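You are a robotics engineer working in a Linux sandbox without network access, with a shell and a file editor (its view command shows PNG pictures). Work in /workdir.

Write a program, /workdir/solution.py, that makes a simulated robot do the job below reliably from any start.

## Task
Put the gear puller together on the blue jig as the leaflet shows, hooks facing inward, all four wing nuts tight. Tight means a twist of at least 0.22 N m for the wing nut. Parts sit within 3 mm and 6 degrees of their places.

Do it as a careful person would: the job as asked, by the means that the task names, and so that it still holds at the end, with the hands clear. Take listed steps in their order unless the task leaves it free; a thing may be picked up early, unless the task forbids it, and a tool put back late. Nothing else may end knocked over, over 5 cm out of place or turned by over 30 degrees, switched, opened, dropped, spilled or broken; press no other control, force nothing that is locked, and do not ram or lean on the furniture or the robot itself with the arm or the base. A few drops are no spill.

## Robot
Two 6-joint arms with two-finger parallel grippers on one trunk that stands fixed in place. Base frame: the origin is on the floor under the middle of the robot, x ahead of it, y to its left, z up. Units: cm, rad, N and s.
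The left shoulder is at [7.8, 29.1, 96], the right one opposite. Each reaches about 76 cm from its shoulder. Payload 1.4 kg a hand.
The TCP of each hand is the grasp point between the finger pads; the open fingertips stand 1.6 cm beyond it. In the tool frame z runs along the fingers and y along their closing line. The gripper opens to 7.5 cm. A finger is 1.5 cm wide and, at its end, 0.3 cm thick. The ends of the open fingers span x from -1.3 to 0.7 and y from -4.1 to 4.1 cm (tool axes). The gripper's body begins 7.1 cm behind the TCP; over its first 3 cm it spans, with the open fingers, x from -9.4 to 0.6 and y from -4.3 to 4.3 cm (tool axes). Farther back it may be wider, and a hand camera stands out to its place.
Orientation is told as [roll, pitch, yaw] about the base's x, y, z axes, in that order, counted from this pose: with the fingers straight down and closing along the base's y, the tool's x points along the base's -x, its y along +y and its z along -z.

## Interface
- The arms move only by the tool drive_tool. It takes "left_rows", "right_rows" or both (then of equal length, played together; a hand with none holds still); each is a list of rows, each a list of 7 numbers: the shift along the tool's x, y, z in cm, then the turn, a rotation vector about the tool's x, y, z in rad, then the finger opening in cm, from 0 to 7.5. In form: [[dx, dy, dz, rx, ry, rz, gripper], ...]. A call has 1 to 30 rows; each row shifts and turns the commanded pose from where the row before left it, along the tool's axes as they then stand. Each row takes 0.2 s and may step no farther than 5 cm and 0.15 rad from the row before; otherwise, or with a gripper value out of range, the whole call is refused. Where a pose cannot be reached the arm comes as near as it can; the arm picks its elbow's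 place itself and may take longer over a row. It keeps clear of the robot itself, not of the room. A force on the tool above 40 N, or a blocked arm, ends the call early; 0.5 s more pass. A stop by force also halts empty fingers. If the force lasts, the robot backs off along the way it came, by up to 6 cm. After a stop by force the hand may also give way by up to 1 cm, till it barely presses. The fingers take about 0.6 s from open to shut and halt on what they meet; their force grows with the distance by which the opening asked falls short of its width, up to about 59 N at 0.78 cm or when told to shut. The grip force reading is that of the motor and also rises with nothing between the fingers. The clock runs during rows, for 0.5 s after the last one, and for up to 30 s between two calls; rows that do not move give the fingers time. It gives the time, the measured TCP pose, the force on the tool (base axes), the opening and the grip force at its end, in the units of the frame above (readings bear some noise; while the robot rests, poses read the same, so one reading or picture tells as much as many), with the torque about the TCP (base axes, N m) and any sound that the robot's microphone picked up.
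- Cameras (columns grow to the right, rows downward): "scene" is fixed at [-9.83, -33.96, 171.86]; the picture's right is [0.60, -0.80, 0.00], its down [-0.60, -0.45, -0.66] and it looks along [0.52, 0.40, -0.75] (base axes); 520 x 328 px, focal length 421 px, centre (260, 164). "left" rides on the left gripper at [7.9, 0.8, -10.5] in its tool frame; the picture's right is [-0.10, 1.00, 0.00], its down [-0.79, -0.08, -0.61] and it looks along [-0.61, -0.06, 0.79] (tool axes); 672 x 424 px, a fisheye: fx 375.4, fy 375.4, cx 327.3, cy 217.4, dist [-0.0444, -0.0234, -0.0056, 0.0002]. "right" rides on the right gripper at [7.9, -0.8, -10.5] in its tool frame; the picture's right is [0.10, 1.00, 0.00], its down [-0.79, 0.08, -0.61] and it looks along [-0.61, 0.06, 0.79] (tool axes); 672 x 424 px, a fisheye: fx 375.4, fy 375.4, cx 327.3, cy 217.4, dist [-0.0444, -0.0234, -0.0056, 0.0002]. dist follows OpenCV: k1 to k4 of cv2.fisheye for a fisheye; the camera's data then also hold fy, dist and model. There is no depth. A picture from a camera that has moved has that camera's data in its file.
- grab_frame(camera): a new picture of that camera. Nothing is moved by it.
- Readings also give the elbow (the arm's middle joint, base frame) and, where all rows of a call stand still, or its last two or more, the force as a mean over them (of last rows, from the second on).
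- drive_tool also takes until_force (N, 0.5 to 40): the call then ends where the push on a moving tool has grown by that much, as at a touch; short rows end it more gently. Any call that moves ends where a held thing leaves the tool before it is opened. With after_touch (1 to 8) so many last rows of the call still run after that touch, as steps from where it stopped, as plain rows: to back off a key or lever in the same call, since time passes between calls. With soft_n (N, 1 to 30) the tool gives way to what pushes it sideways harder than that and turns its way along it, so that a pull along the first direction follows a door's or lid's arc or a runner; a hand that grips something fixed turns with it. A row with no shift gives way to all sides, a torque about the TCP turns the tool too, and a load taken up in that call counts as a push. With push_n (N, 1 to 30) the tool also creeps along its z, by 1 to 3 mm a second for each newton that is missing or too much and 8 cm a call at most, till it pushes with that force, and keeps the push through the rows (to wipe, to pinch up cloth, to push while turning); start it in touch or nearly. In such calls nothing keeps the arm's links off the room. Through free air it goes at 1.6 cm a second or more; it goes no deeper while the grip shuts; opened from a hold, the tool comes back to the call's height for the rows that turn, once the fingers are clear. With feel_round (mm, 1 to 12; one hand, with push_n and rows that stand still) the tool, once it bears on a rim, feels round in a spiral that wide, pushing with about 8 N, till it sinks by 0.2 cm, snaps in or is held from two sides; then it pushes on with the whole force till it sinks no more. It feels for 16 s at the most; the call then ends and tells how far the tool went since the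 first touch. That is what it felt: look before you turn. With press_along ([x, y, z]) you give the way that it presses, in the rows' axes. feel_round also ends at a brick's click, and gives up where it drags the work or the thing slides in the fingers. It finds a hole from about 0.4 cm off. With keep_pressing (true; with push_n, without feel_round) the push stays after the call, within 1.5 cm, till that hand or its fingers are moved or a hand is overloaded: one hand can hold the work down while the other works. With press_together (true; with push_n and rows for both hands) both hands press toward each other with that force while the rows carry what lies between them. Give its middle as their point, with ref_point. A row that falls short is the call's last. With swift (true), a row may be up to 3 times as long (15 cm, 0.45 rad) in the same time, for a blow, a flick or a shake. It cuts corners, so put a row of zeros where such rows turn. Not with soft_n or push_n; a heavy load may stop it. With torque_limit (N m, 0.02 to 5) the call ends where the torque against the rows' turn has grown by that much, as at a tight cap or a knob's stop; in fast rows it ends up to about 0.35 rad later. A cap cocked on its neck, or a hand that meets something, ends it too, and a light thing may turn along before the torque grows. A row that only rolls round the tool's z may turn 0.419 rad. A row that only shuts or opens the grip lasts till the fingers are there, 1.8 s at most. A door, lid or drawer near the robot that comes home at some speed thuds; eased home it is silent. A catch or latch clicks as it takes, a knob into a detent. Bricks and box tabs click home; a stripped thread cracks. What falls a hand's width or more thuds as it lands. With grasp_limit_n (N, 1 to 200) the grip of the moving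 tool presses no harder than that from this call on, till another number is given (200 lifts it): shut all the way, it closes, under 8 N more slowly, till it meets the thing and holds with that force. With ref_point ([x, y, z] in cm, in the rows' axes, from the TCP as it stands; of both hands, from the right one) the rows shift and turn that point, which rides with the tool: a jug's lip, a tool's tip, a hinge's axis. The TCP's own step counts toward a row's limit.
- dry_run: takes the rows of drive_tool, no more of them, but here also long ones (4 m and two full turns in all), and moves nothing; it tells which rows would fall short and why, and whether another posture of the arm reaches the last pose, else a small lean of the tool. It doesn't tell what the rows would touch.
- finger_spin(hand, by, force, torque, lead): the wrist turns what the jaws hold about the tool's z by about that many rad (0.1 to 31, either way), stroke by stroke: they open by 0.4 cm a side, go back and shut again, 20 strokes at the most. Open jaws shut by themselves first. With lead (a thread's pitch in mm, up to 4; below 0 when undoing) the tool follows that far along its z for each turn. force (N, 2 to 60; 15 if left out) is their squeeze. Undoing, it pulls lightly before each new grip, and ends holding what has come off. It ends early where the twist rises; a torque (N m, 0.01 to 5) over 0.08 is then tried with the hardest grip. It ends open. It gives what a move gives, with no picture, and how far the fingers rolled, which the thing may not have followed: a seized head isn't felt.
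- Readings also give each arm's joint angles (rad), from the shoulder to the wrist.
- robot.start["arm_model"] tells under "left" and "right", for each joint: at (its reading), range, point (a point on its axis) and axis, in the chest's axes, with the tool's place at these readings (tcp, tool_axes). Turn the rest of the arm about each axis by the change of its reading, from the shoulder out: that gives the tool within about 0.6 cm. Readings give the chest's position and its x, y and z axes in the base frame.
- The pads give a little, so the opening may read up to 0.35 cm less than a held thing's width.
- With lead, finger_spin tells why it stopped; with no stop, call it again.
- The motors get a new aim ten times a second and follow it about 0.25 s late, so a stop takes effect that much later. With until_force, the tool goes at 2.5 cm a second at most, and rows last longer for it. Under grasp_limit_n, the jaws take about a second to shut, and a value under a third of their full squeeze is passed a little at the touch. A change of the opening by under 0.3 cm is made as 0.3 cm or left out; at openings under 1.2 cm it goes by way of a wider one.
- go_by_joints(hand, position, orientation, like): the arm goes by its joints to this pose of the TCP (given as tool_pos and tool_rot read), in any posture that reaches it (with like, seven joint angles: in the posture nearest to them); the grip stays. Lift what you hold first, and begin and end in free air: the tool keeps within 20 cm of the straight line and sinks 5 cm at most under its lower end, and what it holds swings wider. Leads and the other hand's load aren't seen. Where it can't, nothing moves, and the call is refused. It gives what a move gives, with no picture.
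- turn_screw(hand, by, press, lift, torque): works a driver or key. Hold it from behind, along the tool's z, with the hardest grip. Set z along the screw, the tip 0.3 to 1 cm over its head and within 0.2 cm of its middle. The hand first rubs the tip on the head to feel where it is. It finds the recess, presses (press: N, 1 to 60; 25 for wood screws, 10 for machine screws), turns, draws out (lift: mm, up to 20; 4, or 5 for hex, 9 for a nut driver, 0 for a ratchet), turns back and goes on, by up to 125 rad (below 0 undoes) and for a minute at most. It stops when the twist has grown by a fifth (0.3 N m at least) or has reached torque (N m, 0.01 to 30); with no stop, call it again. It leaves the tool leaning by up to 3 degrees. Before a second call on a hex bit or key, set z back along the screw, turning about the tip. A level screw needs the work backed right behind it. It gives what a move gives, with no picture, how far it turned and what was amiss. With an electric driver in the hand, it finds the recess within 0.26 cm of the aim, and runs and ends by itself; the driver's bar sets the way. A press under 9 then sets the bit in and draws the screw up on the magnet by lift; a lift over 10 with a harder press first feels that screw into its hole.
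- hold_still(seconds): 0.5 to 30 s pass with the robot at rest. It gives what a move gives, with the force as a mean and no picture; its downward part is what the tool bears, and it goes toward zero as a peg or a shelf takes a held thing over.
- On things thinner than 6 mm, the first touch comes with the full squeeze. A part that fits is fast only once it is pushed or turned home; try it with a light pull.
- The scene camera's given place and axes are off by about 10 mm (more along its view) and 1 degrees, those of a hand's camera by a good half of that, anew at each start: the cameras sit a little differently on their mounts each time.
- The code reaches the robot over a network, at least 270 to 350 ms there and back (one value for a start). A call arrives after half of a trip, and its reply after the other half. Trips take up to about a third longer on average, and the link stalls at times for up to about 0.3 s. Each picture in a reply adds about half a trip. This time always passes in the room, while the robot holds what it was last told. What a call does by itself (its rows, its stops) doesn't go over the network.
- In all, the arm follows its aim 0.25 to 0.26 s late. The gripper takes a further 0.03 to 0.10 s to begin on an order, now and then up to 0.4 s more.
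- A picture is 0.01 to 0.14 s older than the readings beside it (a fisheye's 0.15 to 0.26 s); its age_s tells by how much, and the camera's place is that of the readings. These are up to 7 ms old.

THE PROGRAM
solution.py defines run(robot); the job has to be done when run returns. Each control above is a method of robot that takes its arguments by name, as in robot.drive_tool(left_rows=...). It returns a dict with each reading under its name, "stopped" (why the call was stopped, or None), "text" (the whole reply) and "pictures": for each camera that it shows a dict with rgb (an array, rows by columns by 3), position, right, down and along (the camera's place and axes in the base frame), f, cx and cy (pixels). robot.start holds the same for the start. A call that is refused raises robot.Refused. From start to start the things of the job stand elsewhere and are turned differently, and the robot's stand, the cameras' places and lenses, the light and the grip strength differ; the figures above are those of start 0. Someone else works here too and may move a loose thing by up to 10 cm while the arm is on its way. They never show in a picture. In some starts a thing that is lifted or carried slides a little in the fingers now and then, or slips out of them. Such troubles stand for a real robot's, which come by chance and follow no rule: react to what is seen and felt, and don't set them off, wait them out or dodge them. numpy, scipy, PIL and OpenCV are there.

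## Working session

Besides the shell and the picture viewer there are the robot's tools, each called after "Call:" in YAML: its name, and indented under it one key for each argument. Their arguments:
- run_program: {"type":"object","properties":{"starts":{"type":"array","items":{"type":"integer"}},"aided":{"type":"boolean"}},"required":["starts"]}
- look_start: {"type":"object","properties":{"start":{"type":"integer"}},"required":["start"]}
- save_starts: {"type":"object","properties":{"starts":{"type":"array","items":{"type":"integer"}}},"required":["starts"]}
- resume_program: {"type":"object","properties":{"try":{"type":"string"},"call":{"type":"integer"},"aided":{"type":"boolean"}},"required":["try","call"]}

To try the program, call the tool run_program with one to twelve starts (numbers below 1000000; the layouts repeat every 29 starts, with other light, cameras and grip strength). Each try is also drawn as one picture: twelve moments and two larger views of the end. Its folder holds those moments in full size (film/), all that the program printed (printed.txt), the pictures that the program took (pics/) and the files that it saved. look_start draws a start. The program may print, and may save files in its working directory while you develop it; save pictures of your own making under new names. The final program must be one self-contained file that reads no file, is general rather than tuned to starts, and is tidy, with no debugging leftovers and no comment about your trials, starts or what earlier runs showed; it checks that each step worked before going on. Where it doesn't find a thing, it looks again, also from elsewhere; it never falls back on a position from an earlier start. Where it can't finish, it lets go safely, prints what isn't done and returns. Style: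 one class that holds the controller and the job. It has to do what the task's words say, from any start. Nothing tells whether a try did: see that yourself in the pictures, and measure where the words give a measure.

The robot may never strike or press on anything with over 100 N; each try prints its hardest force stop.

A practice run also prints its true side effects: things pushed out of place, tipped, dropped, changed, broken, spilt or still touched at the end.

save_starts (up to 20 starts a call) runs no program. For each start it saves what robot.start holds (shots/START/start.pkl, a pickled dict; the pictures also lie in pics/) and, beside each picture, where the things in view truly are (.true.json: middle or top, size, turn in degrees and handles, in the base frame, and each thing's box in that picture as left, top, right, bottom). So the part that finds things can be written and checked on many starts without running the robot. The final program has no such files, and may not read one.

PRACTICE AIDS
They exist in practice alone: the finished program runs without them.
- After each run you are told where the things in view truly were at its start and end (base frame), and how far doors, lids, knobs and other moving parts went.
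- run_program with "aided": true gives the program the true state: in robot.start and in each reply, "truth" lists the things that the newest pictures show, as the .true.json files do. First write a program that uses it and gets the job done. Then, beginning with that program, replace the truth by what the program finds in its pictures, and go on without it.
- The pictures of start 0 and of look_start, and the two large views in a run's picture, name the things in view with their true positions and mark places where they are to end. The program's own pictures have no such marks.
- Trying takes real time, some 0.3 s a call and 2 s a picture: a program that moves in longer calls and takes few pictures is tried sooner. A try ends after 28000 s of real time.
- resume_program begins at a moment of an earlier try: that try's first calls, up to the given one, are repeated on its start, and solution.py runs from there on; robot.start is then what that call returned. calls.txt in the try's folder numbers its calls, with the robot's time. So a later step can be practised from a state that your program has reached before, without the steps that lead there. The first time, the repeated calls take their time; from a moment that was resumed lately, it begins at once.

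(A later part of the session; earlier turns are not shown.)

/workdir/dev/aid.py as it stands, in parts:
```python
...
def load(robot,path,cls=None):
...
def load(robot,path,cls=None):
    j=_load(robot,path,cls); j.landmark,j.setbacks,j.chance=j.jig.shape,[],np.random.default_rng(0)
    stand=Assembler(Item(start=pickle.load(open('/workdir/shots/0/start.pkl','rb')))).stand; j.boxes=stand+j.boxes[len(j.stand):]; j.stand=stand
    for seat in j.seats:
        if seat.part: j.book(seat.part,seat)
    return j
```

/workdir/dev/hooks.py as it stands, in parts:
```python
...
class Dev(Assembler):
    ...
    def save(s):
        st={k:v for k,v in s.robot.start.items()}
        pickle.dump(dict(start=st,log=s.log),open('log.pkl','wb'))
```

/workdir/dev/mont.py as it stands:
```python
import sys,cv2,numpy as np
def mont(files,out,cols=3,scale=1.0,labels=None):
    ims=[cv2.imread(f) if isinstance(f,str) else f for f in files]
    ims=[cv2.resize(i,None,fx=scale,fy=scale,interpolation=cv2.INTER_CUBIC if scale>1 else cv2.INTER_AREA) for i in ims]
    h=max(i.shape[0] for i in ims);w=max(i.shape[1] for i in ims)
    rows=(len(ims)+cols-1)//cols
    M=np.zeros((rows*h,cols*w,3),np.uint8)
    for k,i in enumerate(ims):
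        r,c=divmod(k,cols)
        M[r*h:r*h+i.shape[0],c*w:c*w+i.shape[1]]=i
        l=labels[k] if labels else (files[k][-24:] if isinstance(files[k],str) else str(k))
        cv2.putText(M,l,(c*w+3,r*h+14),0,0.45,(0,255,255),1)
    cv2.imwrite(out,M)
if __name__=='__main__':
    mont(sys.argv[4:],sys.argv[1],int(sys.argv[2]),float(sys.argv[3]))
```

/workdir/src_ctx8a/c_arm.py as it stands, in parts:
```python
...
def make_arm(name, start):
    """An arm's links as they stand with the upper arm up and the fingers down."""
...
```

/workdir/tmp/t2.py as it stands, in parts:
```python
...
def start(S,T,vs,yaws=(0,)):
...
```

View /workdir/runs/032_start29/film.png

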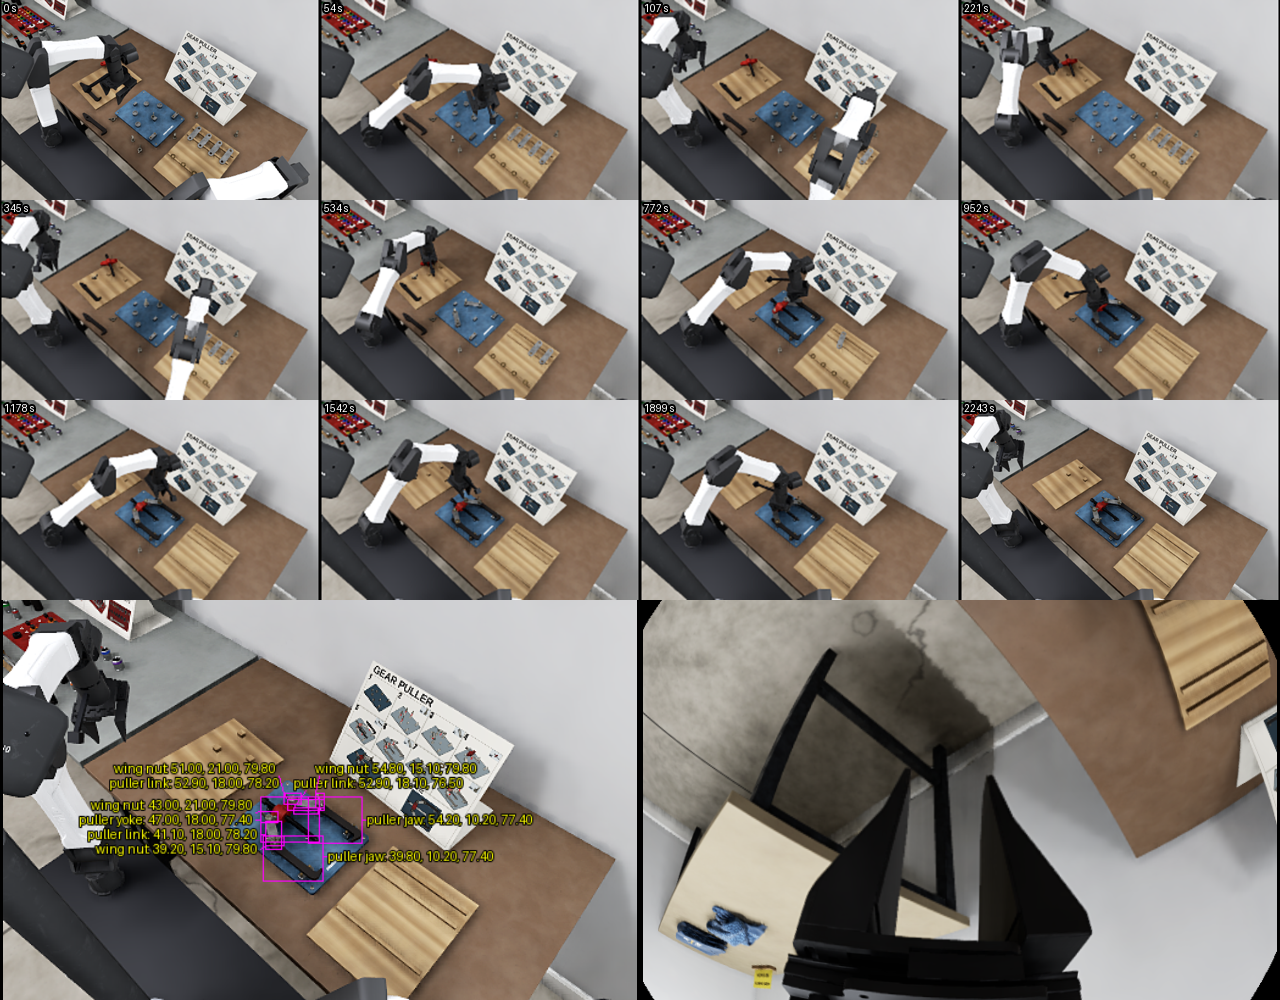

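```bash
cd /workdir; for s in 42 53 44 37 54; do echo "== $s"; grep -h '!!\|END\|###' runs/032_start$s/log.txt | cut -c1-110 | sed 's/the commanded pose.*//' | awk '{k=$0; sub(/^[0-9]+ /,"",k); if(k==p){c++}else{if(c)print "   x"c; c=0; print}; p=k}' | head -60; done
```

```text
== 42
######## seat 0 bolt t 177.7 cpu 44 real 5.6
######## seat 1 bolt t 329.6 cpu 54 real 7.5
######## seat 2 bolt t 368.8 cpu 55 real 8.0
######## seat 3 bolt t 409.4 cpu 57 real 8.5
######## seat 4 link t 498.7 cpu 62 real 9.7
######## seat 5 link t 581.2 cpu 67 real 10.8
######## seat 6 yoke t 625.5 cpu 68 real 11.4
######## seat 7 jaw t 672.3 cpu 70 real 12.1
######## seat 8 jaw t 715.9 cpu 71 real 12.8
######## seat 9 link t 755.9 cpu 72 real 13.4
######## seat 10 link t 834.3 cpu 77 real 14.5
######## seat 11 washer t 873.6 cpu 78 real 15.2
######## seat 12 washer t 910.1 cpu 80 real 15.9
######## seat 13 washer t 943.3 cpu 83 real 16.7
######## seat 14 washer t 977.8 cpu 88 real 17.4
######## seat 15 nut t 1015.4 cpu 93 real 18.0
587 !! trouble a nut is not on its bolt
613 !! trouble the fingers did not get round a nut
634 !! trouble a nut is not on its bolt
686 !! trouble the fingers did not get round a nut
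1019 !! trouble a nut would not take to its thread
1045 !! trouble a nut is not where it was
END 2614.6 cpu 448.791437607 real 48.9
== 53
######## seat 0 bolt t 172.0 cpu 40 real 5.4
######## seat 1 bolt t 329.9 cpu 44 real 7.2
######## seat 2 bolt t 372.7 cpu 45 real 7.7
######## seat 3 bolt t 428.9 cpu 47 real 8.4
######## seat 4 link t 461.8 cpu 48 real 8.9
######## seat 5 link t 545.2 cpu 51 real 10.0
######## seat 6 yoke t 593.3 cpu 52 real 10.6
######## seat 7 jaw t 687.2 cpu 57 real 11.9
######## seat 8 jaw t 731.4 cpu 58 real 12.5
######## seat 9 link t 777.6 cpu 60 real 13.2
######## seat 10 link t 869.0 cpu 63 real 14.5
######## seat 11 washer t 912.6 cpu 65 real 15.3
######## seat 12 washer t 1026.4 cpu 67 real 18.0
######## seat 13 washer t 1083.4 cpu 70 real 19.1
######## seat 14 washer t 1132.5 cpu 73 real 20.1
######## seat 15 nut t 1166.1 cpu 75 real 20.7
661 !! trouble a nut sits wrongly in the fingers
!! 663 drive_tool stopped in row 13 (left hand): the arm was blocked; 
!! 721 drive_tool stopped in row 16 (left hand): the arm was blocked (hand on something outside); the commande
722 !! trouble the arm was stopped
931 !! trouble a nut is not on its bolt
   x1
END 2769.3 cpu 438.631468615 real 47.6
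== 44
######## seat 0 bolt t 346.3 cpu 87 real 8.4
######## seat 1 bolt t 432.2 cpu 90 real 9.4
######## seat 2 bolt t 464.0 cpu 91 real 9.9
######## seat 3 bolt t 502.0 cpu 92 real 10.4
289 !! trouble the fingers did not get round a bolt
533 !! trouble no way was found to bring a bolt to its place
690 !! trouble the fingers did not get round a bolt
   x4
823 !! trouble no way was found to bring a bolt to its place
   x1
END 1882.2 cpu 473.193169201 real 34.3
== 37
######## seat 0 bolt t 131.8 cpu 36 real 2.7
######## seat 1 bolt t 240.0 cpu 42 real 4.1
######## seat 2 bolt t 286.6 cpu 43 real 4.8
######## seat 3 bolt t 387.4 cpu 57 real 6.7
######## seat 4 link t 491.2 cpu 66 real 8.1
######## seat 5 link t 561.6 cpu 69 real 9.0
######## seat 6 yoke t 601.1 cpu 70 real 9.5
######## seat 7 jaw t 650.1 cpu 71 real 10.2
385 !! trouble a jaw was missed
393 !! trouble no way was found to bring a jaw to its place
   x2
END 821.0 cpu 101.144715908 real 12.8
== 54
######## seat 0 bolt t 160.1 cpu 49 real 5.3
######## seat 1 bolt t 244.4 cpu 51 real 6.2
######## seat 2 bolt t 304.4 cpu 53 real 7.0
######## seat 3 bolt t 346.7 cpu 54 real 7.5
######## seat 4 link t 482.4 cpu 65 real 9.3
######## seat 5 link t 573.0 cpu 70 real 10.5
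######## seat 6 yoke t 617.4 cpu 71 real 11.1
######## seat 7 jaw t 702.9 cpu 77 real 12.4
378 !! trouble no way was found to bring a jaw to its place
   x2
END 889.2 cpu 124.724386764 real 15.9
```

```bash
cd /workdir; awk '/seat 15/{f=1} f' runs/032_start42/log.txt | grep -v "identify\|review\| jig \|slot" | cut -c1-170 | head -130
```

```text
######## seat 15 nut t 1015.4 cpu 93 real 18.0
546 === move nut nut right True 1.77 [60.5, -22.9, 74.0] 25.00 1.88 1015.40
549 refit nut 0.70 [  0.5  -0.9   0.1 |  0.0   0.1  -0.0]
553 reach [ -0.5   1.2  -0.2 | -0.3  -0.3  -0.3]
554 shut 1.88 1.76 54.80
556 held nut 0.69 [  1.1   0.5   1.1 |  0.3  -0.6  -1.0] 1.76
561 held nut 0.75 [  0.1   0.2  -0.1 |  0.1   0.8  -0.3] 1.76
561 aimed [  0.7   0.8  14.5 | -0.6  -0.1  -0.3]
562 tap [ -1.2   3.5   7.3 | -0.6   0.2   0.4]
563 tap [ -0.3   2.1   7.1 | -0.9   0.1   0.2]
564 tap [ -0.6   2.7   7.2 | -0.8   0.1   0.3]
565 tap [  0.2   1.9   7.3 | -0.8   0.1   0.1]
566 twisted [  1.8   1.0   6.4 | -0.1   1.4 -148.0]
568 wobble 0.08
572 nut 0.68 [ -0.0   0.1   8.2 |  0.1   0.1 -42.6] off [ -2.4  -0.5  -0.6 | -0.8  -1.2   0.9]
572 stroke 0 left 11 4.28 2.50 25.00
582 swung 0.46 [ -0.5   0.3  -0.6 |  0.5  -0.2  -0.4]
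583 shut 4.28 4.24 55.20
584 twisted True [0.04, -0.01, 0.15] [ 16.5 -10.8  16.9 |  5.7  -3.8 -164.8]
587 nut 0.22 [ -0.1  -0.0   3.9 |  0.0  -0.0   4.8] off [ 22.5  -2.3 -20.7 |  6.1  -2.1 -147.7]
587 !! trouble a nut is not on its bolt
594 nut 0.75 [  0.3  -0.1   7.0 |  0.3  -0.0 152.3] off [  0.4  -0.0   3.1 |  0.3  -0.0 147.5]
596 nut 0.84 [  0.2   0.0   6.7 |  0.1   0.2 152.7] off [  0.1  -0.0  -0.3 |  0.1   0.2   0.3]
596 stroke 0 left 8 1.88 2.30 20.00
601 swung 0.81 [ -1.4   0.0  -0.9 |  0.2  -0.2  -0.1]
602 shut 1.88 1.78 33.10
603 twisted True [-0.01, -0.05, 0.11] [ -0.4  -0.5  -0.8 |  0.2   0.4 -119.7]
606 nut 0.82 [  0.7  -0.2   7.7 |  0.1   0.2  43.5] off [ -0.1   1.1  -0.4 | -0.0   0.4  10.6]
606 stroke 1 left 11 1.88 0.80 20.00
613 swung 7.42 [ -4.5  -5.0 -11.8 |  1.3   0.6  -0.7]
613 !! trouble the fingers did not get round a nut
621 nut 0.75 [  0.2  -0.2   6.7 |  0.0   0.1  43.6] off [ -1.2   3.7  -2.5 |  0.2  -0.2  -0.2]
623 nut 0.81 [  0.2   0.0   6.6 | -0.0   0.0  44.4] off [  0.1   0.1  -0.1 | -0.1  -0.0   0.8]
623 stroke 0 left 11 1.88 0.80 20.00
629 swung 0.26 [  0.1  -0.3   0.2 |  0.2   0.7   0.2]
630 shut 1.88 1.78 32.30
631 twisted True [0.04, -0.03, 0.1] [  7.0  -3.6   4.6 |  2.6  -1.0 -165.3]
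634 nut 0.24 [ -0.1   0.2  -0.6 | -0.1  -0.0   1.9] off [  0.3  -9.9 -13.2 | -1.5   1.8 122.9]
634 !! trouble a nut is not on its bolt
641 nut 0.79 [  0.1  -0.1   5.9 | -0.1   0.0  59.4] off [  0.2  -0.3   6.5 |  0.0   0.0  57.4]
643 nut 0.83 [  0.1   0.0   5.6 | -0.1   0.0  59.4] off [  0.0   0.1  -0.3 | -0.0  -0.0   0.1]
643 stroke 0 left 11 1.88 0.50 15.00
650 swung 0.72 [  0.4   1.0   1.2 |  0.3  -0.3   0.1]
651 shut 1.88 1.79 32.40
652 twisted True [0.02, -0.06, 0.12] [ 17.2 -11.1  17.3 |  6.3  -4.0 -165.1]
654 nut 0.80 [ -0.4   0.3   5.5 | -0.2  -0.2  74.8] off [ -7.2 -23.2 -17.2 | -1.9  -7.5 -179.1]
654 stroke 1 left 10 1.88 2.30 20.00
661 swung 2.81 [ -2.9   1.1  -4.1 | -0.2   0.5  -0.2]
662 shut 1.88 1.78 31.30
663 twisted True [0.03, 0.07, 0.09] [ -2.7  -4.3   9.6 | -0.4  -0.6 -141.8]
666 nut 0.81 [ -0.2   0.1   4.4 | -0.3   0.0 105.6] off [-11.3  -2.7 -13.8 |  0.3  -0.4 172.5]
666 stroke 2 left 8 4.28 2.50 15.00
673 swung 1.04 [ -0.3  -0.3   1.9 |  0.2  -0.2  -0.2]
674 shut 4.28 4.22 54.80
675 twisted True [-0.01, -0.02, 0.14] [ -3.2  -1.1   2.2 |  0.1   0.4 -119.7]
679 nut 0.73 [ -0.2   0.2   4.2 |  0.0   0.1 165.8] off [ -3.8   4.8  -4.0 | -0.1  -1.0 -179.8]
679 stroke 3 left 9 1.88 2.30 20.00
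686 swung 5.21 [ -8.1   7.2   2.1 | -1.0  -1.3  -0.4]
686 !! trouble the fingers did not get round a nut
694 nut 0.32 [  0.2   0.0   1.5 |  0.1   0.1 137.9] off [  8.6  -3.6  -5.2 |  0.1   0.8 -27.5]
892 === move nut nut right False 5.06 [22.4, -10.0, 74.0] -10.00 1.88 1754.20
897 refit nut 0.79 [  1.2   0.2   0.2 |  0.0  -0.0  -0.4]
900 reach [  0.7   1.1   1.3 | -0.1   0.2  -0.2]
901 shut 1.88 1.78 55.00
903 held nut 0.69 [ -0.3  -0.5   0.4 | -0.1  -0.1  -0.4] 1.78
922 === move nut nut right True 1.75 [39.1, -54.4, 74.0] 25.00 1.88 1832.40
925 refit nut 0.72 [ -1.3   0.5  -0.0 |  0.0  -0.0   0.2]
928 reach [ -0.5  -0.7   0.8 | -0.0  -0.1   0.4]
929 shut 1.88 1.76 54.70
931 held nut 0.75 [ -0.8  -0.4   0.5 |  0.1   0.2  -0.4] 1.76
935 held nut 0.67 [  0.3  -0.4   0.1 | -0.7  -0.3   0.2] 1.76
938 aimed [ -0.1  -0.4  23.8 |  0.5   0.4  -0.1]
939 tap [ -0.7  -0.0  23.2 |  0.6   0.6  -0.1]
940 twisted [-16.2   2.1   6.7 | -3.4   0.1 -147.8]
942 wobble 0.88
947 held nut 0.69 [ -0.3  -0.0  -0.1 |  0.1   0.3  -0.2] 1.76
950 aimed [  1.2   0.3  24.1 |  1.0  -0.4   0.0]
951 tap [  1.7   0.2  23.6 |  1.1  -0.4  -0.1]
952 tap [  0.8   0.9  23.6 |  1.1  -0.3   0.0]
953 tap [  3.0   1.8  24.0 |  1.3  -0.5  -0.0]
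954 tap [  2.9   2.2  23.8 |  1.3  -0.4   0.0]
955 twisted [ -6.5   5.4  17.6 | -2.4  -0.5 -139.8]
957 wobble 0.95
962 held nut 0.68 [  0.1  -0.0   0.1 | -0.7   0.7  -0.3] 1.76
965 aimed [  0.2   1.3  21.1 |  1.0   0.6   0.1]
966 tap [ -0.8   3.1  20.4 |  0.9   0.6   0.3]
967 tap [ -0.0   2.1  20.5 |  0.8   0.7  -0.1]
968 tap [  0.3   2.2  20.4 |  0.8   0.6  -0.0]
969 tap [  0.9   1.9  20.5 |  0.9   0.6  -0.1]
970 twisted [ -8.7  14.6   7.5 | -0.2   2.0 -139.6]
972 wobble 0.80
977 held nut 0.70 [ -0.2   0.0  -0.0 | -0.0   0.2   0.1] 1.76
980 aimed [  1.5   3.6  21.5 |  0.5  -0.1   0.1]
981 tap [  0.1   6.1  21.0 |  0.5  -0.0   0.4]
982 tap [  1.9   3.7  21.0 |  0.4  -0.1   0.0]
983 tap [  1.6   4.3  21.1 |  0.5  -0.0   0.0]
984 tap [  1.8   4.5  20.9 |  0.5   0.1   0.0]
985 twisted [ -5.4  15.7   7.4 | -0.8   1.6 -139.7]
987 wobble 0.72
992 held nut 0.71 [  0.0  -0.0  -0.1 |  0.0  -0.0   0.0] 1.76
995 aimed [  1.0   2.7  22.2 |  0.3   0.2   0.4]
996 tap [  0.8   4.0  21.2 |  0.2   0.2   0.1]
997 tap [  1.8   4.3  21.1 |  0.0   0.2   0.1]
998 tap [  1.7   4.7  20.9 |  0.0   0.2   0.2]
999 tap [  2.7   3.5  20.9 | -0.1   0.4   0.0]
1000 twisted [ -4.0  15.4   7.2 | -0.5   3.0 -139.4]
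1002 wobble 0.70
1007 held nut 0.74 [ -0.1  -0.0  -0.1 | -0.2  -0.0  -0.0] 1.76
1010 aimed [  1.0   3.0  21.7 |  0.5  -0.4   0.6]
1011 tap [  0.5   5.6  20.8 |  0.6  -0.2   0.3]
1012 tap [  1.4   5.7  20.5 |  0.6  -0.3   0.2]
1013 tap [  2.4   5.8  20.9 |  0.5  -0.3   0.2]
1014 tap [  2.9   5.5  20.7 |  0.5  -0.2   0.1]
1015 twisted [ -2.7  15.9   7.0 | -1.1   1.3 -139.8]
1017 wobble 1.13
1019 !! trouble a nut would not take to its thread
1037 === move nut nut left True 4.31 [44.5, -3.9, 75.0] 35.00 1.88 2072.40
1042 refit nut 0.58 [ 14.7 -18.5  -0.0 |  0.0  -0.0 -16.1]
1042 === move nut nut left True 5.38 [46.6, -3.0, 75.0] 25.00 1.88 2096.20
1045 refit nut 0.32 [-10.1  11.2  -0.0 |  0.0   0.0  -3.1]
1045 !! trouble a nut is not where it was
END 2614.6 cpu 448.791437607 real 48.9
```

```bash
cd /workdir; awk '/seat 15/{f=1} f' runs/032_start53/log.txt | grep -v "identify\|review\| jig \|slot" | cut -c1-170 | head -70; cat dev/pic.py dev/moves.py
```

```text
######## seat 15 nut t 1166.1 cpu 75 real 20.7
628 === move nut nut left True 4.42 [24.9, -23.4, 74.0] 35.00 1.88 1166.10
633 refit nut 0.78 [ -5.3   1.7   0.2 |  0.0   0.1  -0.7]
640 reach [ -0.7  -1.3   0.5 | -1.1  -0.5   0.4]
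641 shut 1.88 1.76 50.80
643 held nut 0.64 [  0.5  -0.1  -0.0 | -0.4  -1.9   0.5] 1.76
647 held nut 0.67 [  0.3   0.2   0.2 |  1.1   0.1  -0.7] 1.76
650 aimed [ -0.4  -0.8  12.5 | -1.2  -0.6  -0.9]
651 tap [  0.3   1.0   8.9 | -0.9  -0.8   0.0]
652 tap [  1.5   0.1   8.7 | -1.4  -0.8   0.1]
653 tap [  1.1   0.9   8.2 | -1.3  -0.8   0.1]
654 tap [  0.9   1.3   8.3 | -1.4  -0.7   0.0]
655 twisted [-25.5   9.3 -21.5 | -6.4   8.4 -116.2]
657 wobble 1.05
661 held nut 0.66 [ -2.0  -0.1   0.1 | -0.8  15.6  -2.1] 1.76
661 !! trouble a nut sits wrongly in the fingers
!! 663 drive_tool stopped in row 13 (left hand): the arm was blocked; the commanded pose is now the measured one []
694 === move nut nut left True 5.42 [31.2, -1.6, 74.0] 30.00 1.88 1305.30
697 refit nut 0.69 [ -0.6   1.9  -0.3 |  0.1  -0.1  -0.2]
703 reach [  1.4   1.7   0.9 | -1.4  -0.1   0.5]
704 shut 1.88 1.76 51.00
706 held nut 0.67 [ -0.5   0.3  -0.9 |  0.6   0.2  -0.2] 1.76
710 held nut 0.65 [ -0.7   0.4  -0.4 |  1.0  -0.1   0.3] 1.76
712 aimed [  0.7   0.8  10.8 | -0.4  -0.0  -0.2]
713 tap [ -6.2   6.3  -9.2 |  0.7   2.4  -0.1]
714 tap [ -7.4   1.4  -1.5 | -0.4   2.0  -0.6]
715 tap [ -7.5   4.4 -10.4 |  0.7   2.2  -0.2]
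716 tap [ -5.6   3.5  -3.3 |  0.4   1.4   0.0]
717 twisted [-24.0  13.5 -38.4 | -0.3   6.7 -101.5]
719 wobble 1.02
!! 721 drive_tool stopped in row 16 (left hand): the arm was blocked (hand on something outside); the commanded pose is now the measured one []
722 !! trouble the arm was stopped
903 === move nut nut left True 4.55 [55.6, 22.7, 74.0] 35.00 1.88 1738.00
906 refit nut 0.58 [  4.9   0.7  -0.2 |  0.0  -0.1  -0.4]
911 reach [  2.4   0.9   0.6 | -0.6   0.6  -0.0]
912 shut 1.88 1.76 51.50
914 held nut 0.64 [ -1.4  -0.1  -0.7 |  0.2   0.0   0.8] 1.76
918 held nut 0.60 [ -1.0  -0.1  -0.3 | -0.7  -0.2   0.2] 1.76
920 aimed [  1.3   0.1  14.6 |  0.6   0.6   0.5]
921 tap [ -3.7   4.1  -6.8 |  1.7   2.8   0.1]
922 tap [ -5.8   1.7  -9.2 |  1.6   3.1  -0.2]
923 tap [ -3.8   6.4  -1.5 |  1.8   2.2   0.3]
924 tap [ -5.4   0.1  -4.1 |  0.7   2.4  -0.3]
925 twisted [-16.3   7.0 -31.6 |  1.4   5.6 -117.3]
927 wobble 0.21
931 nut 0.33 [  0.1  -0.0   9.0 |  0.0   0.0  91.0] off [ -0.3 -10.6  33.3 | -0.4   3.0  -1.2]
931 !! trouble a nut is not on its bolt
939 nut 0.15 [  0.0   0.0   8.5 |  0.1   0.0 152.1] off [  0.0   0.0  -0.6 | -0.0  -0.0  61.0]
1115 === move nut nut right True 5.42 [38.9, -44.6, 74.0] 40.00 1.88 2172.70
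1120 refit nut 0.71 [ -0.7   0.5  -0.1 |  0.0   0.1   0.7]
1126 reach [ -1.6   2.0   0.6 | -0.6  -0.6   0.6]
1127 shut 1.88 1.76 51.10
1129 held nut 0.68 [ -0.9   0.1   0.4 |  0.5   0.7  -0.3] 1.76
1133 held nut 0.63 [ -0.5  -0.0  -0.2 | -0.0  -0.3  -0.8] 1.76
1136 aimed [ -1.6   1.3  10.8 | -0.4   0.2   0.4]
1137 tap [ -3.9  -4.0  -2.4 | -1.4   1.5  -0.2]
1138 tap [ -8.6  -2.3  -4.0 | -1.1   2.2   0.0]
1139 tap [ -4.5  -4.3  -2.2 | -1.2   1.1   0.1]
1140 tap [-10.8  -6.6 -17.1 | -1.4   2.9  -0.1]
1141 twisted [ -9.5  -4.2 -23.7 |  1.7   3.9 -101.3]
1143 wobble 1.20
1148 held nut 0.64 [ -0.1  -0.0  -0.2 |  0.1  -0.2   0.2] 1.76
1151 aimed [  1.3  -0.2  16.0 | -0.4  -0.6  -0.1]
1152 tap [ -5.4  -0.8  -2.1 | -1.0   1.4   0.2]
1153 tap [-11.0  -7.7 -11.8 | -2.4   2.9  -0.1]
1154 tap [ -4.0  -0.9  -4.3 | -0.7   1.5   0.2]
1155 tap [ -6.7  -2.4  -8.9 | -1.3   2.1   0.2]
1156 twisted [-14.1  -5.7 -24.4 | -1.6   4.1 -92.9]
1158 wobble 0.96
1163 held nut 0.71 [ -0.5  -0.0   0.2 | -0.2   1.3  -0.1] 1.76
"""pic.py RUN call[,call..] [w] [scale] [overlay] : crops round the fingertips"""
exec(open('/workdir/dev/lib.py').read())
import os
w=int(sys.argv[2]) if len(sys.argv)>2 else 160; sc=int(sys.argv[3]) if len(sys.argv)>3 else 3; ov=len(sys.argv)>4
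ims=[];tags=[];D={}
for spec in sys.argv[1].split(','):
    if ':' in spec: run,spec=spec.split(':')
    if run not in D: D[run]=loadrun(run)
    e=min(D[run]['pics'],key=lambda e:abs(e['n']-int(spec))); v=viewof(e)
    v.raw=(255*(v.raw/255)**0.7).astype(np.uint8)
    A=make_arm(e['h'],pickle.load(open('/workdir/shots/0/start.pkl','rb'))); A.error=e['error']; T=tool_at(A,e['q'])
    th=[(KINDS[k].shape,p if g is None else T@g) for k,p,g,s in e['parts']]
    im=draw(v,(th if sys.argv[4]=='all' else [(KINDS[t.kind].shape,e['jig']@t.pose) for t in seats() if t.kind in sys.argv[4].split(',')]) if ov else [],th if ov and sys.argv[4]=='all' else [],sc)
    x=int(np.clip(int(os.environ.get("CX",335))-w/2,0,672-w)); h=min(424,w*4//5); y=int(np.clip(int(os.environ.get('CY',215))-h/2,0,424-h))
    ims.append(cv2.rotate(im[y*sc:(y+h)*sc,x*sc:(x+w)*sc],cv2.ROTATE_180)); tags.append(f"{run} #{e['n']} {e.get('tag','')}")
mont(ims,'/workdir/tmp/a.png',max(1,1400//(w*sc)),1,tags)
exec(open('/workdir/dev/lib.py').read())
d=loadrun(sys.argv[1]); a,b=map(int,sys.argv[2:4]); A={n:make_arm(n,pickle.load(open('/workdir/shots/0/start.pkl','rb'))) for n in ('left','right')}
for e in d['log']:
    if e['kind']=='pic': A[e['h']].error=e['error']
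    if e['kind']=='move' and a<=e['n']<=b:
        T=tool_at(A[e['h']],e['q'])
        print(e['n'],e['h'][0],'p',T[:3,3].round(2),'q',e['q'].round(2),'dq',np.round((e['q']-e['q0'])*1e3).astype(int),'lag',np.round((e['aim']-e['q'])*1e3).astype(int),'F',e['F'],e['op'])
```

```bash
cd /workdir; python3 dev/moves.py 032_start42 576 586; python3 dev/moves.py 032_start42 625 633;  python3 dev/moves.py 032_start42 645 690; echo; python3 dev/moves.py 032_start53 646 663
```

```text
577 l p [50.77 -0.85 85.39] q [0.68 1.24 0.37 1.35 1.98 1.5 ] dq [  1 -24 -11  -9  16  17] lag [ -1 -32   6 114  19  18] F [1.7, -0.6, -2.7] 5.6
578 l p [49.76  0.01 83.81] q [0.68 1.24 0.41 1.37 1.99 1.51] dq [ 1  7 46 14  7  4] lag [  0  -8 -52 111  17  17] F [-0.3, 0.9, -2.9] 5.6
579 l p [48.67  0.87 82.13] q [0.68 1.17 0.62 1.27 1.98 1.51] dq [ -4 -74 211 -99 -12  -2] lag [ -5 -37   9 -27 -19 -14] F [6.8, -7.2, 0.2] 5.6
580 l p [49.51 -0.01 83.98] q [0.68 1.14 0.61 1.25 1.98 1.51] dq [  3 -30 -12 -21   0   2] lag [  0  28 -24  22   2  -1] F [-5.3, 5.1, -0.7] 5.6
581 l p [48.61  0.84 81.4 ] q [0.68 1.16 0.68 1.22 1.98 1.51] dq [  1  17  68 -26   7   0] lag [  0 -22  11 -20  21   0] F [5.4, -5.0, 1.1] 5.6
582 l p [48.81  0.74 82.4 ] q [0.68 1.14 0.67 1.24 1.98 1.51] dq [ -1 -12 -16  14   1   0] lag [  1  10 -48  39  21   0] F [-4.7, 4.9, -0.5] 5.6
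583 l p [48.96  0.6  82.9 ] q [0.68 1.14 0.65 1.24 1.98 1.51] dq [  0  -2 -16   8   0   0] lag [-1 -3  8 -8 -3  0] F [-2.2, 1.7, -0.5] 4.24
584 l p [50.69  0.78 84.48] q [ 0.54  1.17  0.53  1.28  1.1  -1.5 ] dq [ -140    30  -115    37  -879 -3004] lag [ -3  62  -3  67 -18 -27] F [-6.0, 3.7, 5.4] 4.24
585 l p [50.49  0.86 84.17] q [ 0.54  1.19  0.52  1.3   1.11 -1.5 ] dq [  1  14 -17  19   2  -7] lag [  1 -20   8 -18   0   8] F [0.3, 0.5, -0.1] 5.54
586 l p [51.91  0.1  85.69] q [ 0.54  1.2   0.43  1.3   1.11 -1.5 ] dq [ -1  18 -89   2   0   0] lag [ -2  39 -38  99   0  -6] F [-6.8, 4.3, -2.1] 5.54
626 l p [49.08  0.69 83.99] q [0.64 1.2  0.48 1.35 1.88 1.41] dq [ -4  25 -10  -7 -16  -2] lag [  1  25   3 -22 -16   1] F [-3.4, 2.3, 0.5] 3.15
627 l p [49.36  0.62 82.04] q [0.65 1.17 0.63 1.22 1.89 1.42] dq [   4  -33  145 -127   18   10] lag [ 10 -49  52 -42  17  14] F [6.6, -4.7, -0.2] 3.15
628 l p [49.47  0.57 82.26] q [0.64 1.15 0.65 1.2  1.89 1.42] dq [ -3 -18  26 -21  -7  -1] lag [  0  14   0  25 -26   0] F [-4.6, 4.2, 0.7] 3.15
629 l p [48.97  0.72 81.47] q [0.64 1.15 0.67 1.19 1.87 1.4 ] dq [  0   5  21  -7 -13 -16] lag [  0 -11  18 -25 -16 -15] F [2.2, -1.9, -0.2] 3.15
630 l p [49.    0.76 81.55] q [0.64 1.15 0.68 1.19 1.88 1.41] dq [ 0 -3  3 -1  2  0] lag [  0  -2 -10   5   2   2] F [-2.7, 1.4, 0.3] 1.78
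631 l p [49.93  1.04 81.92] q [ 0.58  1.21  0.54  1.29  1.22 -1.53] dq [  -63    64  -139    98  -660 -2936] lag [ -2  40  -2  38 -25 -16] F [-5.6, 3.9, 2.1] 1.78
632 l p [50.27  0.75 82.59] q [ 0.58  1.21  0.52  1.29  1.22 -1.53] dq [  2  -6 -14  -2   2   0] lag [ 0 -1  7  3  2  2] F [-3.9, 1.8, -1.0] 3.17
633 l p [51.13  0.29 84.22] q [ 0.58  1.22  0.44  1.32  1.22 -1.53] dq [ -2  10 -82  28   0   0] lag [ -1  37 -27  64   1  -4] F [-5.9, 4.1, -0.6] 3.17
646 l p [48.82  0.86 83.77] q [0.61 1.22 0.45 1.36 1.79 1.3 ] dq [ -3  16   5   2 -14  -2] lag [  1  29  -7  -2 -14   1] F [0.1, -0.3, 0.1] 3.2
647 l p [48.98  0.79 81.47] q [0.62 1.17 0.65 1.2  1.8  1.3 ] dq [   4  -56  201 -167   12   -7] lag [  9 -42  26 -33  20 -18] F [8.6, -5.0, 0.2] 3.2
648 l p [49.3   0.59 82.3 ] q [0.61 1.14 0.67 1.18 1.79 1.29] dq [ -4 -26  19 -20 -10  -2] lag [  1  20 -19  20 -15   4] F [-5.8, 3.6, -0.4] 3.2
649 l p [48.6   1.01 80.37] q [0.61 1.15 0.72 1.15 1.79 1.3 ] dq [  1  13  49 -25  -2   2] lag [ -2 -23  15 -28 -20  -2] F [5.4, -4.6, 2.1] 3.2
650 l p [48.92  0.95 81.07] q [0.62 1.15 0.7  1.16 1.8  1.3 ] dq [  3  -7 -14   7  16   0] lag [  0   1 -38  35  17   1] F [-2.3, 2.3, -1.0] 3.2
651 l p [49.01  0.89 81.11] q [0.62 1.15 0.7  1.16 1.8  1.3 ] dq [-1  2 -6  0 -2  0] lag [  1 -10   4  -2   1   1] F [3.6, -2.1, 0.0] 1.79
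652 l p [50.92  0.17 82.7 ] q [ 0.61  1.24  0.45  1.31  1.29 -1.59] dq [  -11    94  -246   155  -513 -2885] lag [ -1  57   9  65 -17 -19] F [-4.1, 3.1, 5.3] 1.79
653 l p [51.05  0.14 82.85] q [ 0.61  1.25  0.44  1.32  1.29 -1.59] dq [  0   4 -14   6   4  -4] lag [  1 -14  11  -7   0   6] F [-2.6, 2.5, -1.0] 3.18
655 l p [49.6   0.69 83.71] q [0.64 1.17 0.55 1.25 1.88 1.23] dq [  34  -76  116  -67  588 2822] lag [ 11  38 -51  36  17  27] F [-5.1, 6.6, -1.4] 3.18
656 l p [50.08  0.26 83.84] q [0.64 1.18 0.53 1.24 1.86 1.23] dq [ -4   7 -19 -11 -16   4] lag [  1 -17  18 -25 -17  -5] F [4.1, -3.4, 1.1] 3.18
657 l p [49.52  0.59 83.45] q [0.63 1.18 0.55 1.25 1.85 1.23] dq [ -2  -3  19  10 -10   0] lag [  1  -4 -22  29 -15   1] F [0.2, 0.8, -1.4] 3.18
658 l p [49.42  0.84 80.76] q [0.64 1.19 0.63 1.18 1.88 1.24] dq [  7  15  78 -75  27   3] lag [ 11 -26  24 -43  16  14] F [5.8, -3.6, 1.9] 3.2
659 l p [49.5   0.77 81.92] q [0.64 1.18 0.61 1.2  1.87 1.24] dq [ -3 -13 -21  24 -10  -1] lag [  1   6 -31  12 -23   0] F [-3.5, 3.3, -0.8] 3.2
660 l p [49.46  0.72 81.53] q [0.64 1.18 0.61 1.19 1.87 1.24] dq [ 0  7  2 -6 -5  0] lag [ -1 -15  32 -57 -24   0] F [3.7, -3.3, 1.5] 3.2
661 l p [49.79  0.52 81.98] q [0.64 1.18 0.61 1.18 1.87 1.24] dq [  0  -9   0 -11   2   0] lag [  1   2  -4 -35   1   1] F [-6.7, 5.1, -1.2] 3.2
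662 l p [49.59  0.79 81.99] q [0.64 1.18 0.61 1.2  1.87 1.23] dq [-2  2 -5 16  0 -2] lag [  0 -10   2 -19   0   3] F [-2.6, 2.4, -0.7] 1.78
663 l p [50.3   0.45 82.82] q [ 0.58  1.2   0.53  1.23  1.22 -1.26] dq [  -54    22   -74    31  -650 -2491] lag [ -7  43   8  -2  -8 -33] F [-7.2, 4.1, 3.3] 1.78
664 l p [49.68  0.65 82.13] q [ 0.58  1.21  0.53  1.25  1.22 -1.26] dq [ 3 14 -3 21  0 -3] lag [ -1 -24  -1 -25   2   5] F [-1.2, 0.9, -1.0] 3.17
665 l p [49.57  0.78 83.19] q [ 0.58  1.21  0.49  1.3   1.22 -1.26] dq [ -1  -1 -40  44   0   0] lag [  0  45 -61  42   0  -4] F [-6.4, 5.0, -1.0] 3.17
667 l p [49.74  0.69 84.65] q [0.61 1.13 0.59 1.17 1.75 0.87] dq [  28  -79   99 -120  533 2134] lag [ 10  36 -31  36  17  19] F [-6.9, 5.2, -0.3] 5.57
668 l p [48.57  1.21 83.31] q [0.61 1.16 0.59 1.21 1.72 0.86] dq [ -4  24   4  35 -28 -10] lag [  2   7  -6  -5 -19 -16] F [2.1, -2.3, 0.7] 5.57
669 l p [49.48  0.32 84.45] q [0.62 1.14 0.59 1.17 1.75 0.87] dq [ 11 -23   0 -39  22  10] lag [  8 -41  -3 -19  18  18] F [7.0, -5.0, -0.1] 5.57
670 l p [49.28  0.51 81.66] q [0.62 1.14 0.7  1.08 1.75 0.87] dq [  0   2 106 -94   2   0] lag [  4  26   6 -17  21  -4] F [0.2, -0.4, 2.1] 5.57
671 l p [49.34  0.59 81.79] q [0.62 1.13 0.71 1.07 1.75 0.87] dq [-2 -7  9 -5 -2  0] lag [  0  -3 -14   5  -1 -10] F [-4.1, 2.8, -2.2] 5.57
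672 l p [49.39  0.56 81.8 ] q [0.62 1.13 0.7  1.07 1.75 0.87] dq [ 0  2 -5  1  2 -1] lag [  0 -10   1  -3  -1 -20] F [0.5, -1.2, 0.0] 5.57
673 l p [49.41  0.55 81.82] q [0.62 1.13 0.7  1.07 1.75 0.87] dq [ 0  0 -1  0  0  0] lag [  0  -8  -4  -2   1 -23] F [0.8, -1.0, 0.2] 5.57
674 l p [49.43  0.69 81.88] q [0.61 1.13 0.7  1.08 1.75 0.87] dq [-2 -1  0  4  2  0] lag [ 1 -6 -5 -5 -2  2] F [-1.2, -0.2, 0.0] 4.22
675 l p [49.52  0.72 82.01] q [ 0.61  1.22  0.53  1.25  1.3  -1.19] dq [   -5    84  -173   169  -450 -2063] lag [ -3  46 -27  20 -22 -30] F [-7.5, 4.1, 2.2] 4.22
676 l p [49.44  0.77 81.71] q [ 0.61  1.23  0.51  1.26  1.3  -1.19] dq [  1  16 -19  14   1  -4] lag [  2 -25  15 -17   2   6] F [2.2, -2.0, -0.8] 5.54
677 l p [50.88 -0.13 83.93] q [ 0.61  1.25  0.38  1.29  1.3  -1.2 ] dq [  -2   21 -126   32    0   -3] lag [-3 25 18 58  0 -1] F [-4.5, 3.1, 0.8] 5.54
680 l p [49.9   1.36 81.79] q [0.63 1.13 0.72 1.09 1.88 1.06] dq [  25 -160  288 -217  583 2253] lag [ 19   2 -52  57 -10  31] F [-4.0, 6.9, -5.6] 4.19
681 l p [50.02  1.38 81.96] q [0.63 1.12 0.72 1.09 1.86 1.06] dq [ -9  -4   0  -1 -21   5] lag [  6 -79  -5  37 -61  -6] F [11.0, -6.9, -6.4] 4.19
682 l p [49.97  1.32 81.96] q [0.63 1.12 0.73 1.08 1.88 1.07] dq [ 7 -5 10 -6 18  7] lag [ 24 -72 -15  45 -15  21] F [11.5, -6.0, -5.6] 4.19
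683 l p [49.93  1.26 81.54] q [0.63 1.1  0.79 1.03 1.88 1.06] dq [  1 -20  57 -50  -4  -5] lag [ 20 -31   0 -24 -44  -4] F [7.9, -4.3, 0.4] 4.19
684 l p [49.93  1.24 81.42] q [0.63 1.1  0.79 1.02 1.88 1.06] dq [ 0 -1  7 -7  0  0] lag [ 16  -6 -12 -25 -55   1] F [7.2, -4.0, 2.9] 4.19
685 l p [49.87  1.24 81.39] q [0.63 1.09 0.8  1.02 1.88 1.06] dq [ 0 -2  5 -2  0  0] lag [ 18  -6 -10 -30 -49   0] F [0.9, 1.6, -0.1] 4.19
686 l p [49.89  1.23 81.4 ] q [0.63 1.09 0.8  1.02 1.88 1.06] dq [ 0  0  1 -1  0  0] lag [ 19  -7  -5 -32 -47   0] F [-1.8, 2.8, -1.2] 4.19
687 l p [50.03  1.42 81.38] q [0.63 1.09 0.8  1.02 1.88 1.06] dq [-4  0  1 -2  2 -2] lag [ 1 -7 -6  2  1  2] F [0.9, -0.3, -0.9] 4.99
688 l p [50.58  1.16 85.26] q [0.63 1.08 0.68 1.12 1.88 1.06] dq [  -3  -18 -117  104    0    0] lag [ -2 -33   6  14  -1  -5] F [2.0, -1.2, -1.5] 4.99
689 l p [46.16  0.58 89.04] q [0.66 0.92 0.82 1.15 1.77 0.82] dq [  33 -154  132   30 -113 -239] lag [  4 -35  20 -18 -19 -20] F [6.5, -4.1, 1.6] 7.49

646 l p [55.65  2.6  81.7 ] q [0.56 1.12 0.82 0.95 2.13 1.01] dq [  7   7 104 -83  -2   0] lag [  8  21  14 -23 -12   3] F [-1.0, 0.8, 1.8] 1.76
648 l p [55.9   2.53 81.75] q [0.56 1.12 0.82 0.94 2.13 1.01] dq [ -3   0   0 -11  -3   0] lag [  0  -8  -8 -13 -15  -1] F [2.1, -1.8, 0.1] 1.76
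649 l p [55.96  2.53 81.76] q [0.56 1.12 0.81 0.95 2.13 1.01] dq [ 0  4 -7  2  1 -7] lag [  0  -9   0  -1   3 -16] F [-0.2, 0.4, -0.5] 1.76
650 l p [55.85  2.55 81.74] q [0.56 1.12 0.82 0.95 2.13 1.01] dq [ 1 -2  4  2  0  2] lag [ -1  -4 -11  23   0  -2] F [0.9, -0.6, -0.7] 1.76
651 l p [55.82  2.62 81.24] q [0.56 1.13 0.81 0.95 2.14 1.02] dq [ 1 14 -9  5  9 14] lag [  0  41  14  10 -18   1] F [-5.0, 3.2, 3.5] 1.76
652 l p [55.9   2.5  81.22] q [0.56 1.13 0.81 0.95 2.13 1.02] dq [-1  2 -4 -2 -7  2] lag [  1  43   8  20 -12  -1] F [-3.7, 3.0, 3.1] 1.76
653 l p [55.89  2.61 81.18] q [0.56 1.13 0.81 0.95 2.13 1.02] dq [-1 -2  6 -3  0  0] lag [  0  47  -2  26 -19  -1] F [-1.5, 2.3, 1.8] 1.76
654 l p [55.87  2.65 81.19] q [0.56 1.13 0.82 0.94 2.13 1.02] dq [-1 -4  7 -4 -2 -2] lag [  0  47  -2  25 -19   1] F [-0.1, 0.7, 3.4] 1.76
655 l p [54.1   4.19 78.32] q [ 0.34  1.31  0.54  1.23  0.98 -1.04] dq [ -221   187  -280   288 -1153 -2065] lag [-13  11 -22 -23  -6 -39] F [-10.0, 3.0, -0.1] 1.76
656 l p [53.98  4.17 77.59] q [ 0.34  1.35  0.49  1.26  0.98 -1.05] dq [  4  36 -47  25   8  -8] lag [ -1 -43  41 -23  39   8] F [6.7, -3.4, -0.3] 1.76
657 l p [54.8   3.69 77.91] q [ 0.34  1.39  0.41  1.27  0.97 -1.05] dq [  0  37 -84  14 -10   0] lag [ -1 -81 125 -36 -47   8] F [7.0, -0.7, -0.2] 1.76
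658 l p [55.42  1.59 82.71] q [0.56 1.12 0.76 1.01 2.09 1.02] dq [ 225 -264  349 -260 1113 2077] lag [ -1  49 -63  52  55  -2] F [-7.7, 4.0, -0.2] 1.76
660 l p [54.97  1.96 81.89] q [0.56 1.15 0.73 1.04 2.09 1.03] dq [  0   8 -15   8   2   0] lag [-10  29 -21 -44  69 -14] F [-8.6, 3.4, 0.2] 1.76
662 l p [54.95  1.71 81.86] q [0.57 1.16 0.71 1.06 2.09 1.03] dq [  5  14 -26  14   2   0] lag [ -2 -56 -35  45  -4   0] F [1.1, 1.3, -6.7] 1.76
```

```bash
cd /workdir; cat > tmp/lag.py <<'EOF'
exec(open('/workdir/dev/lib.py').read())
R=[]
for f in glob.glob('/workdir/runs/032_*/log.pkl'):
    d=pickle.load(open(f,'rb'))
    for e in d['log']:
        if e['kind']=='move': R.append(np.r_[e['q'],(e['aim']-e['q'])*1e3,(e['q']-e['q0'])*1e3,e['F'],e['h']=='left'])
R=np.array(R); np.save('/workdir/tmp/lag.npy',R)
for a,b in zip([0.2,0.4,0.45,0.5,0.55,0.6,0.65,0.7,0.75,0.8,0.9,1.0,1.2,1.6],[0.4,0.45,0.5,0.55,0.6,0.65,0.7,0.75,0.8,0.9,1.0,1.2,1.6,3]):
    m=(R[:,2]>a)&(R[:,2]<b); r=R[m]
    wrong=[np.mean((r[:,6+j]*np.sign(r[:,12+j])<-8)&(abs(r[:,12+j])>8))*100 for j in (1,2,3)]
    print(a,b,m.sum(),'p90 lag',np.percentile(abs(r[:,7:10]),90,axis=0).round(0),'overshoot%',np.round(wrong))
a=make_arm('left',pickle.load(open('/workdir/shots/0/start.pkl','rb'))); print(a.limits,a.steps,a.foot)
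EOF
python3 tmp/lag.py; cat dev/x1.py | head -80
```

```text
0.2 0.4 15 p90 lag [56. 75. 91.] overshoot% [47. 53. 47.]
0.4 0.45 25 p90 lag [51. 45. 63.] overshoot% [40. 52. 24.]
0.45 0.5 41 p90 lag [47. 57. 47.] overshoot% [ 5. 22. 10.]
0.5 0.55 51 p90 lag [47. 44. 43.] overshoot% [18. 24. 20.]
0.55 0.6 78 p90 lag [46. 42. 39.] overshoot% [21. 21. 13.]
0.6 0.65 123 p90 lag [44. 33. 37.] overshoot% [ 9. 20. 13.]
0.65 0.7 185 p90 lag [59. 38. 37.] overshoot% [11. 20. 11.]
0.7 0.75 234 p90 lag [47. 35. 36.] overshoot% [ 7. 12.  9.]
0.75 0.8 266 p90 lag [42. 35. 34.] overshoot% [ 4. 10.  6.]
0.8 0.9 784 p90 lag [42. 29. 31.] overshoot% [ 5. 10.  8.]
0.9 1.0 912 p90 lag [43. 31. 32.] overshoot% [3. 5. 7.]
1.0 1.2 1268 p90 lag [42. 29. 29.] overshoot% [3. 4. 6.]
1.2 1.6 1625 p90 lag [39. 26. 29.] overshoot% [6. 6. 7.]
1.6 3 2750 p90 lag [32. 23. 27.] overshoot% [4. 4. 3.]
[[-2.583  3.019]
 [-1.536  2.059]
 [ 0.035  3.054]
 [-1.536  1.536]
 [ 0.035  3.107]
 [-2.059  2.059]] [[  1.999  -0.      4.09 ]
 [ -0.      0.     26.401]
 [ 24.499   0.      6.   ]
 [  0.     -0.     -7.405]
 [ -4.398   0.    -16.627]] [ 6.   30.   91.91]
LIMIT=14
class Exp(Dev):
    def feel(s,move,goal,width):
        arm,drop=move.arm,move.seat.drop
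        s.tap(arm,frame(Z*drop)@goal); s.note('tap',s.miss(arm,goal))
        if s.miss(arm,goal)[2]<drop-0.35: return 'direct'
        down=s.tool(arm)[:3,:3].T@-Z
        s.now=s.robot.drive_tool(**{arm.name+'_rows':[[0,0,0,0,0,0,arm.grip]]*2},push_n=6,feel_round=width,press_along=down.tolist())
        say('   text',s.now['stopped'],[l for l in s.now['text'].split('\n') if not l.startswith(('left_','right_','chest','time_s'))][:3])
        s.note('felt',s.miss(arm,goal)); ok=s.miss(arm,goal)[2]<drop-0.35
        s.anchor(arm); return ok
    def drag(s,move,goal,tilt):
        arm,drop,part=move.arm,move.seat.drop,move.part
        tool=s.tool(arm); back=unit(np.cross(tool[:3,1],Z)); bolt=part.kind=='bolt'
        ways=[goal[:3,:3]@unit(np.r_[c,0]) for c in hexagon(1)] if bolt else [turn(Z*k*np.pi/2)@back for k in range(4)]
        def leaning(u): return frame(goal[:3,3]+Z*drop,turn(np.cross(Z,u)*(-tilt if bolt else tilt))@goal[:3,:3])
        u=min(ways,key=lambda u:s.strain(arm,(leaning(u)@inverse(part.grip))[None])[0]-abs(u@back))
        pose=frame(0.22*u)@leaning(u)
        s.line(arm,frame(0.45*Z)@pose@inverse(part.grip))
        s.reach(arm,frame(0.4*Z)@pose@inverse(part.grip),part.grip[:3,3],(0.12,0.12,0.2,0.02,0.02,0.02),2)
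        s.tap(arm,pose); s.note('tap',s.miss(arm,goal),'u',u)
        tool,stance=s.tool(arm),s.stance(arm); point=(tool@part.grip)[:3,3]; slope=jacobian(arm,stance,point)
        way=np.linalg.solve(slope,np.r_[-0.4*u,0,0,0]); n=12
        pull=s.friction(arm,stance)*np.clip(way/0.002,-1,1); pull[1]=s.friction(arm,stance)[1]
        aims=[s.slack(arm,stance+way*f)+pull+slope[:3].T@(-u*2.5*f-Z*5)/100/STIFFNESS for f in np.minimum(np.arange(1,n+2)/(n-2),1)]
        s.drive(arm,aims+s.shake(arm,n,0.0)*0.7); s.note('dragged',s.miss(arm,goal))
        tool,stance=s.tool(arm),s.stance(arm); here=tool@part.grip; point=here[:3,3]
        back=rotvec(goal[:3,:3]@here[:3,:3].T); stops=[]
        for k in range(1,n+2):
            f=min(k/6,1); spin=0.1*np.sin((k-5)*np.pi/3.5)*(k>5)*bolt*(k<=n)
            stops.append(solve(arm,frame(point-Z*0.2*f,turn(Z*spin)@turn(back*f)@here[:3,:3])@inverse(part.grip),0.0))
        if any(q is None for q in stops): return 'reach'
        ways=np.clip(np.diff(stops,axis=0,prepend=[stance])/0.002,-1,1); ways[:,1]=1
        aims=[s.slack(arm,q)+s.friction(arm,q)*w+slope[:3].T@(-u*1.5*(k<6)-Z*4)/100/STIFFNESS for k,(q,w) in enumerate(zip(stops,ways))]
        s.drive(arm,aims+s.shake(arm,n,0.0)*0.7); s.note('levelled',s.miss(arm,goal))
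        return s.miss(arm,goal)[2]<drop-0.35
    def trials(s,seat,count):
        move=s.next_move(seat)
        while not (s.take(move) and move.seat):
            if s.active.held: s.set_down(move.arm,move.pose); s.seek(move.part,[middle_of(move.part)])
            move=s.next_move(seat)
        arm,part=move.arm,move.part; s.suit_grip(move)
        s.hover(arm,[frame(Z*(seat.drop+r))@move.pose@inverse(part.grip) for r in (3,2,1.2)])
        for k in range(count):
            goal=s.line_up(move); a=s.chance.uniform(0,6.28); off=0.15*np.array([np.cos(a),np.sin(a),0]); spin=s.chance.choice([-0.04,0.04])*(part.kind=='bolt')
            g=frame(off)@goal@level(0,0,0,spin); t=s.now['time_s']; m=('feel','drag')[k%2]
            try: r=s.feel(move,g,4) if m=='feel' else s.drag(move,g,0.14 if part.kind=='bolt' else 0.2)
            except Failed as e: r=str(e)
            say('RESULT',part.kind,m,r,round(s.now['time_s']-t,1),fmt(s.miss(arm,goal)),'off',fmt(off),spin)
            s.lift(arm,max(seat.drop+0.8-s.miss(arm,goal)[2],0.3),pace=0.5)
        return move
    def stretch(s):
        arm=s.arms[0]; q0=postures(arm,hand_pose(carry(s.jig.pose,(0,0,10)),0,0.5),0)[0]
        for lean,roll in ((0,0),(-0.37,-1.5),(0.33,1.3)):
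            for elbow in (0.9,0.7,0.6,0.5,0.42,0.36):
                q=np.array([0.58,1.55-0.75*elbow-0.12,elbow,1.3,1.57+lean,roll])
                try:
                    if elbow==0.9: s.travel(arm,q,7.5)
                    else: s.go(arm,[q],learn=False)
                except Failed as e: say('fail',e)
                c=np.array(s.now['left_joint angles'])[JOINTS]
                say('q',s.joints(arm),'lag',((arm.aim-s.joints(arm))*1e3).round(),'fk',fmt(s.now['left_tool_pos']-forward(arm,c,False)[0][:3,3]),'F',s.now['left_ft_force'],'z',round(s.tool(arm)[2,3],1))
                v=s.look(arm); f=s.jig_fit(v,1.0); say('    jig',f and (round(f.match,2),fmt(gap(s.jig.pose,f.pose))))
def run(robot):
    j=Exp(robot)
    try:
        j.get_ready(); say('ready',j.jig.pose[:3,3])
        if abs(j.jig.pose[0,3]-42)<2.5 and abs(j.jig.pose[1,3]+3)<3: j.stretch()
        m=j.trials(j.seats[1],8); j.insert(m); j.release(m.arm,m.part.width+0.85); j.book(m.part,m.seat)
        m=j.trials(j.seats[12],10)
    except Exception: say(traceback.format_exc())
    finally: j.save()
```

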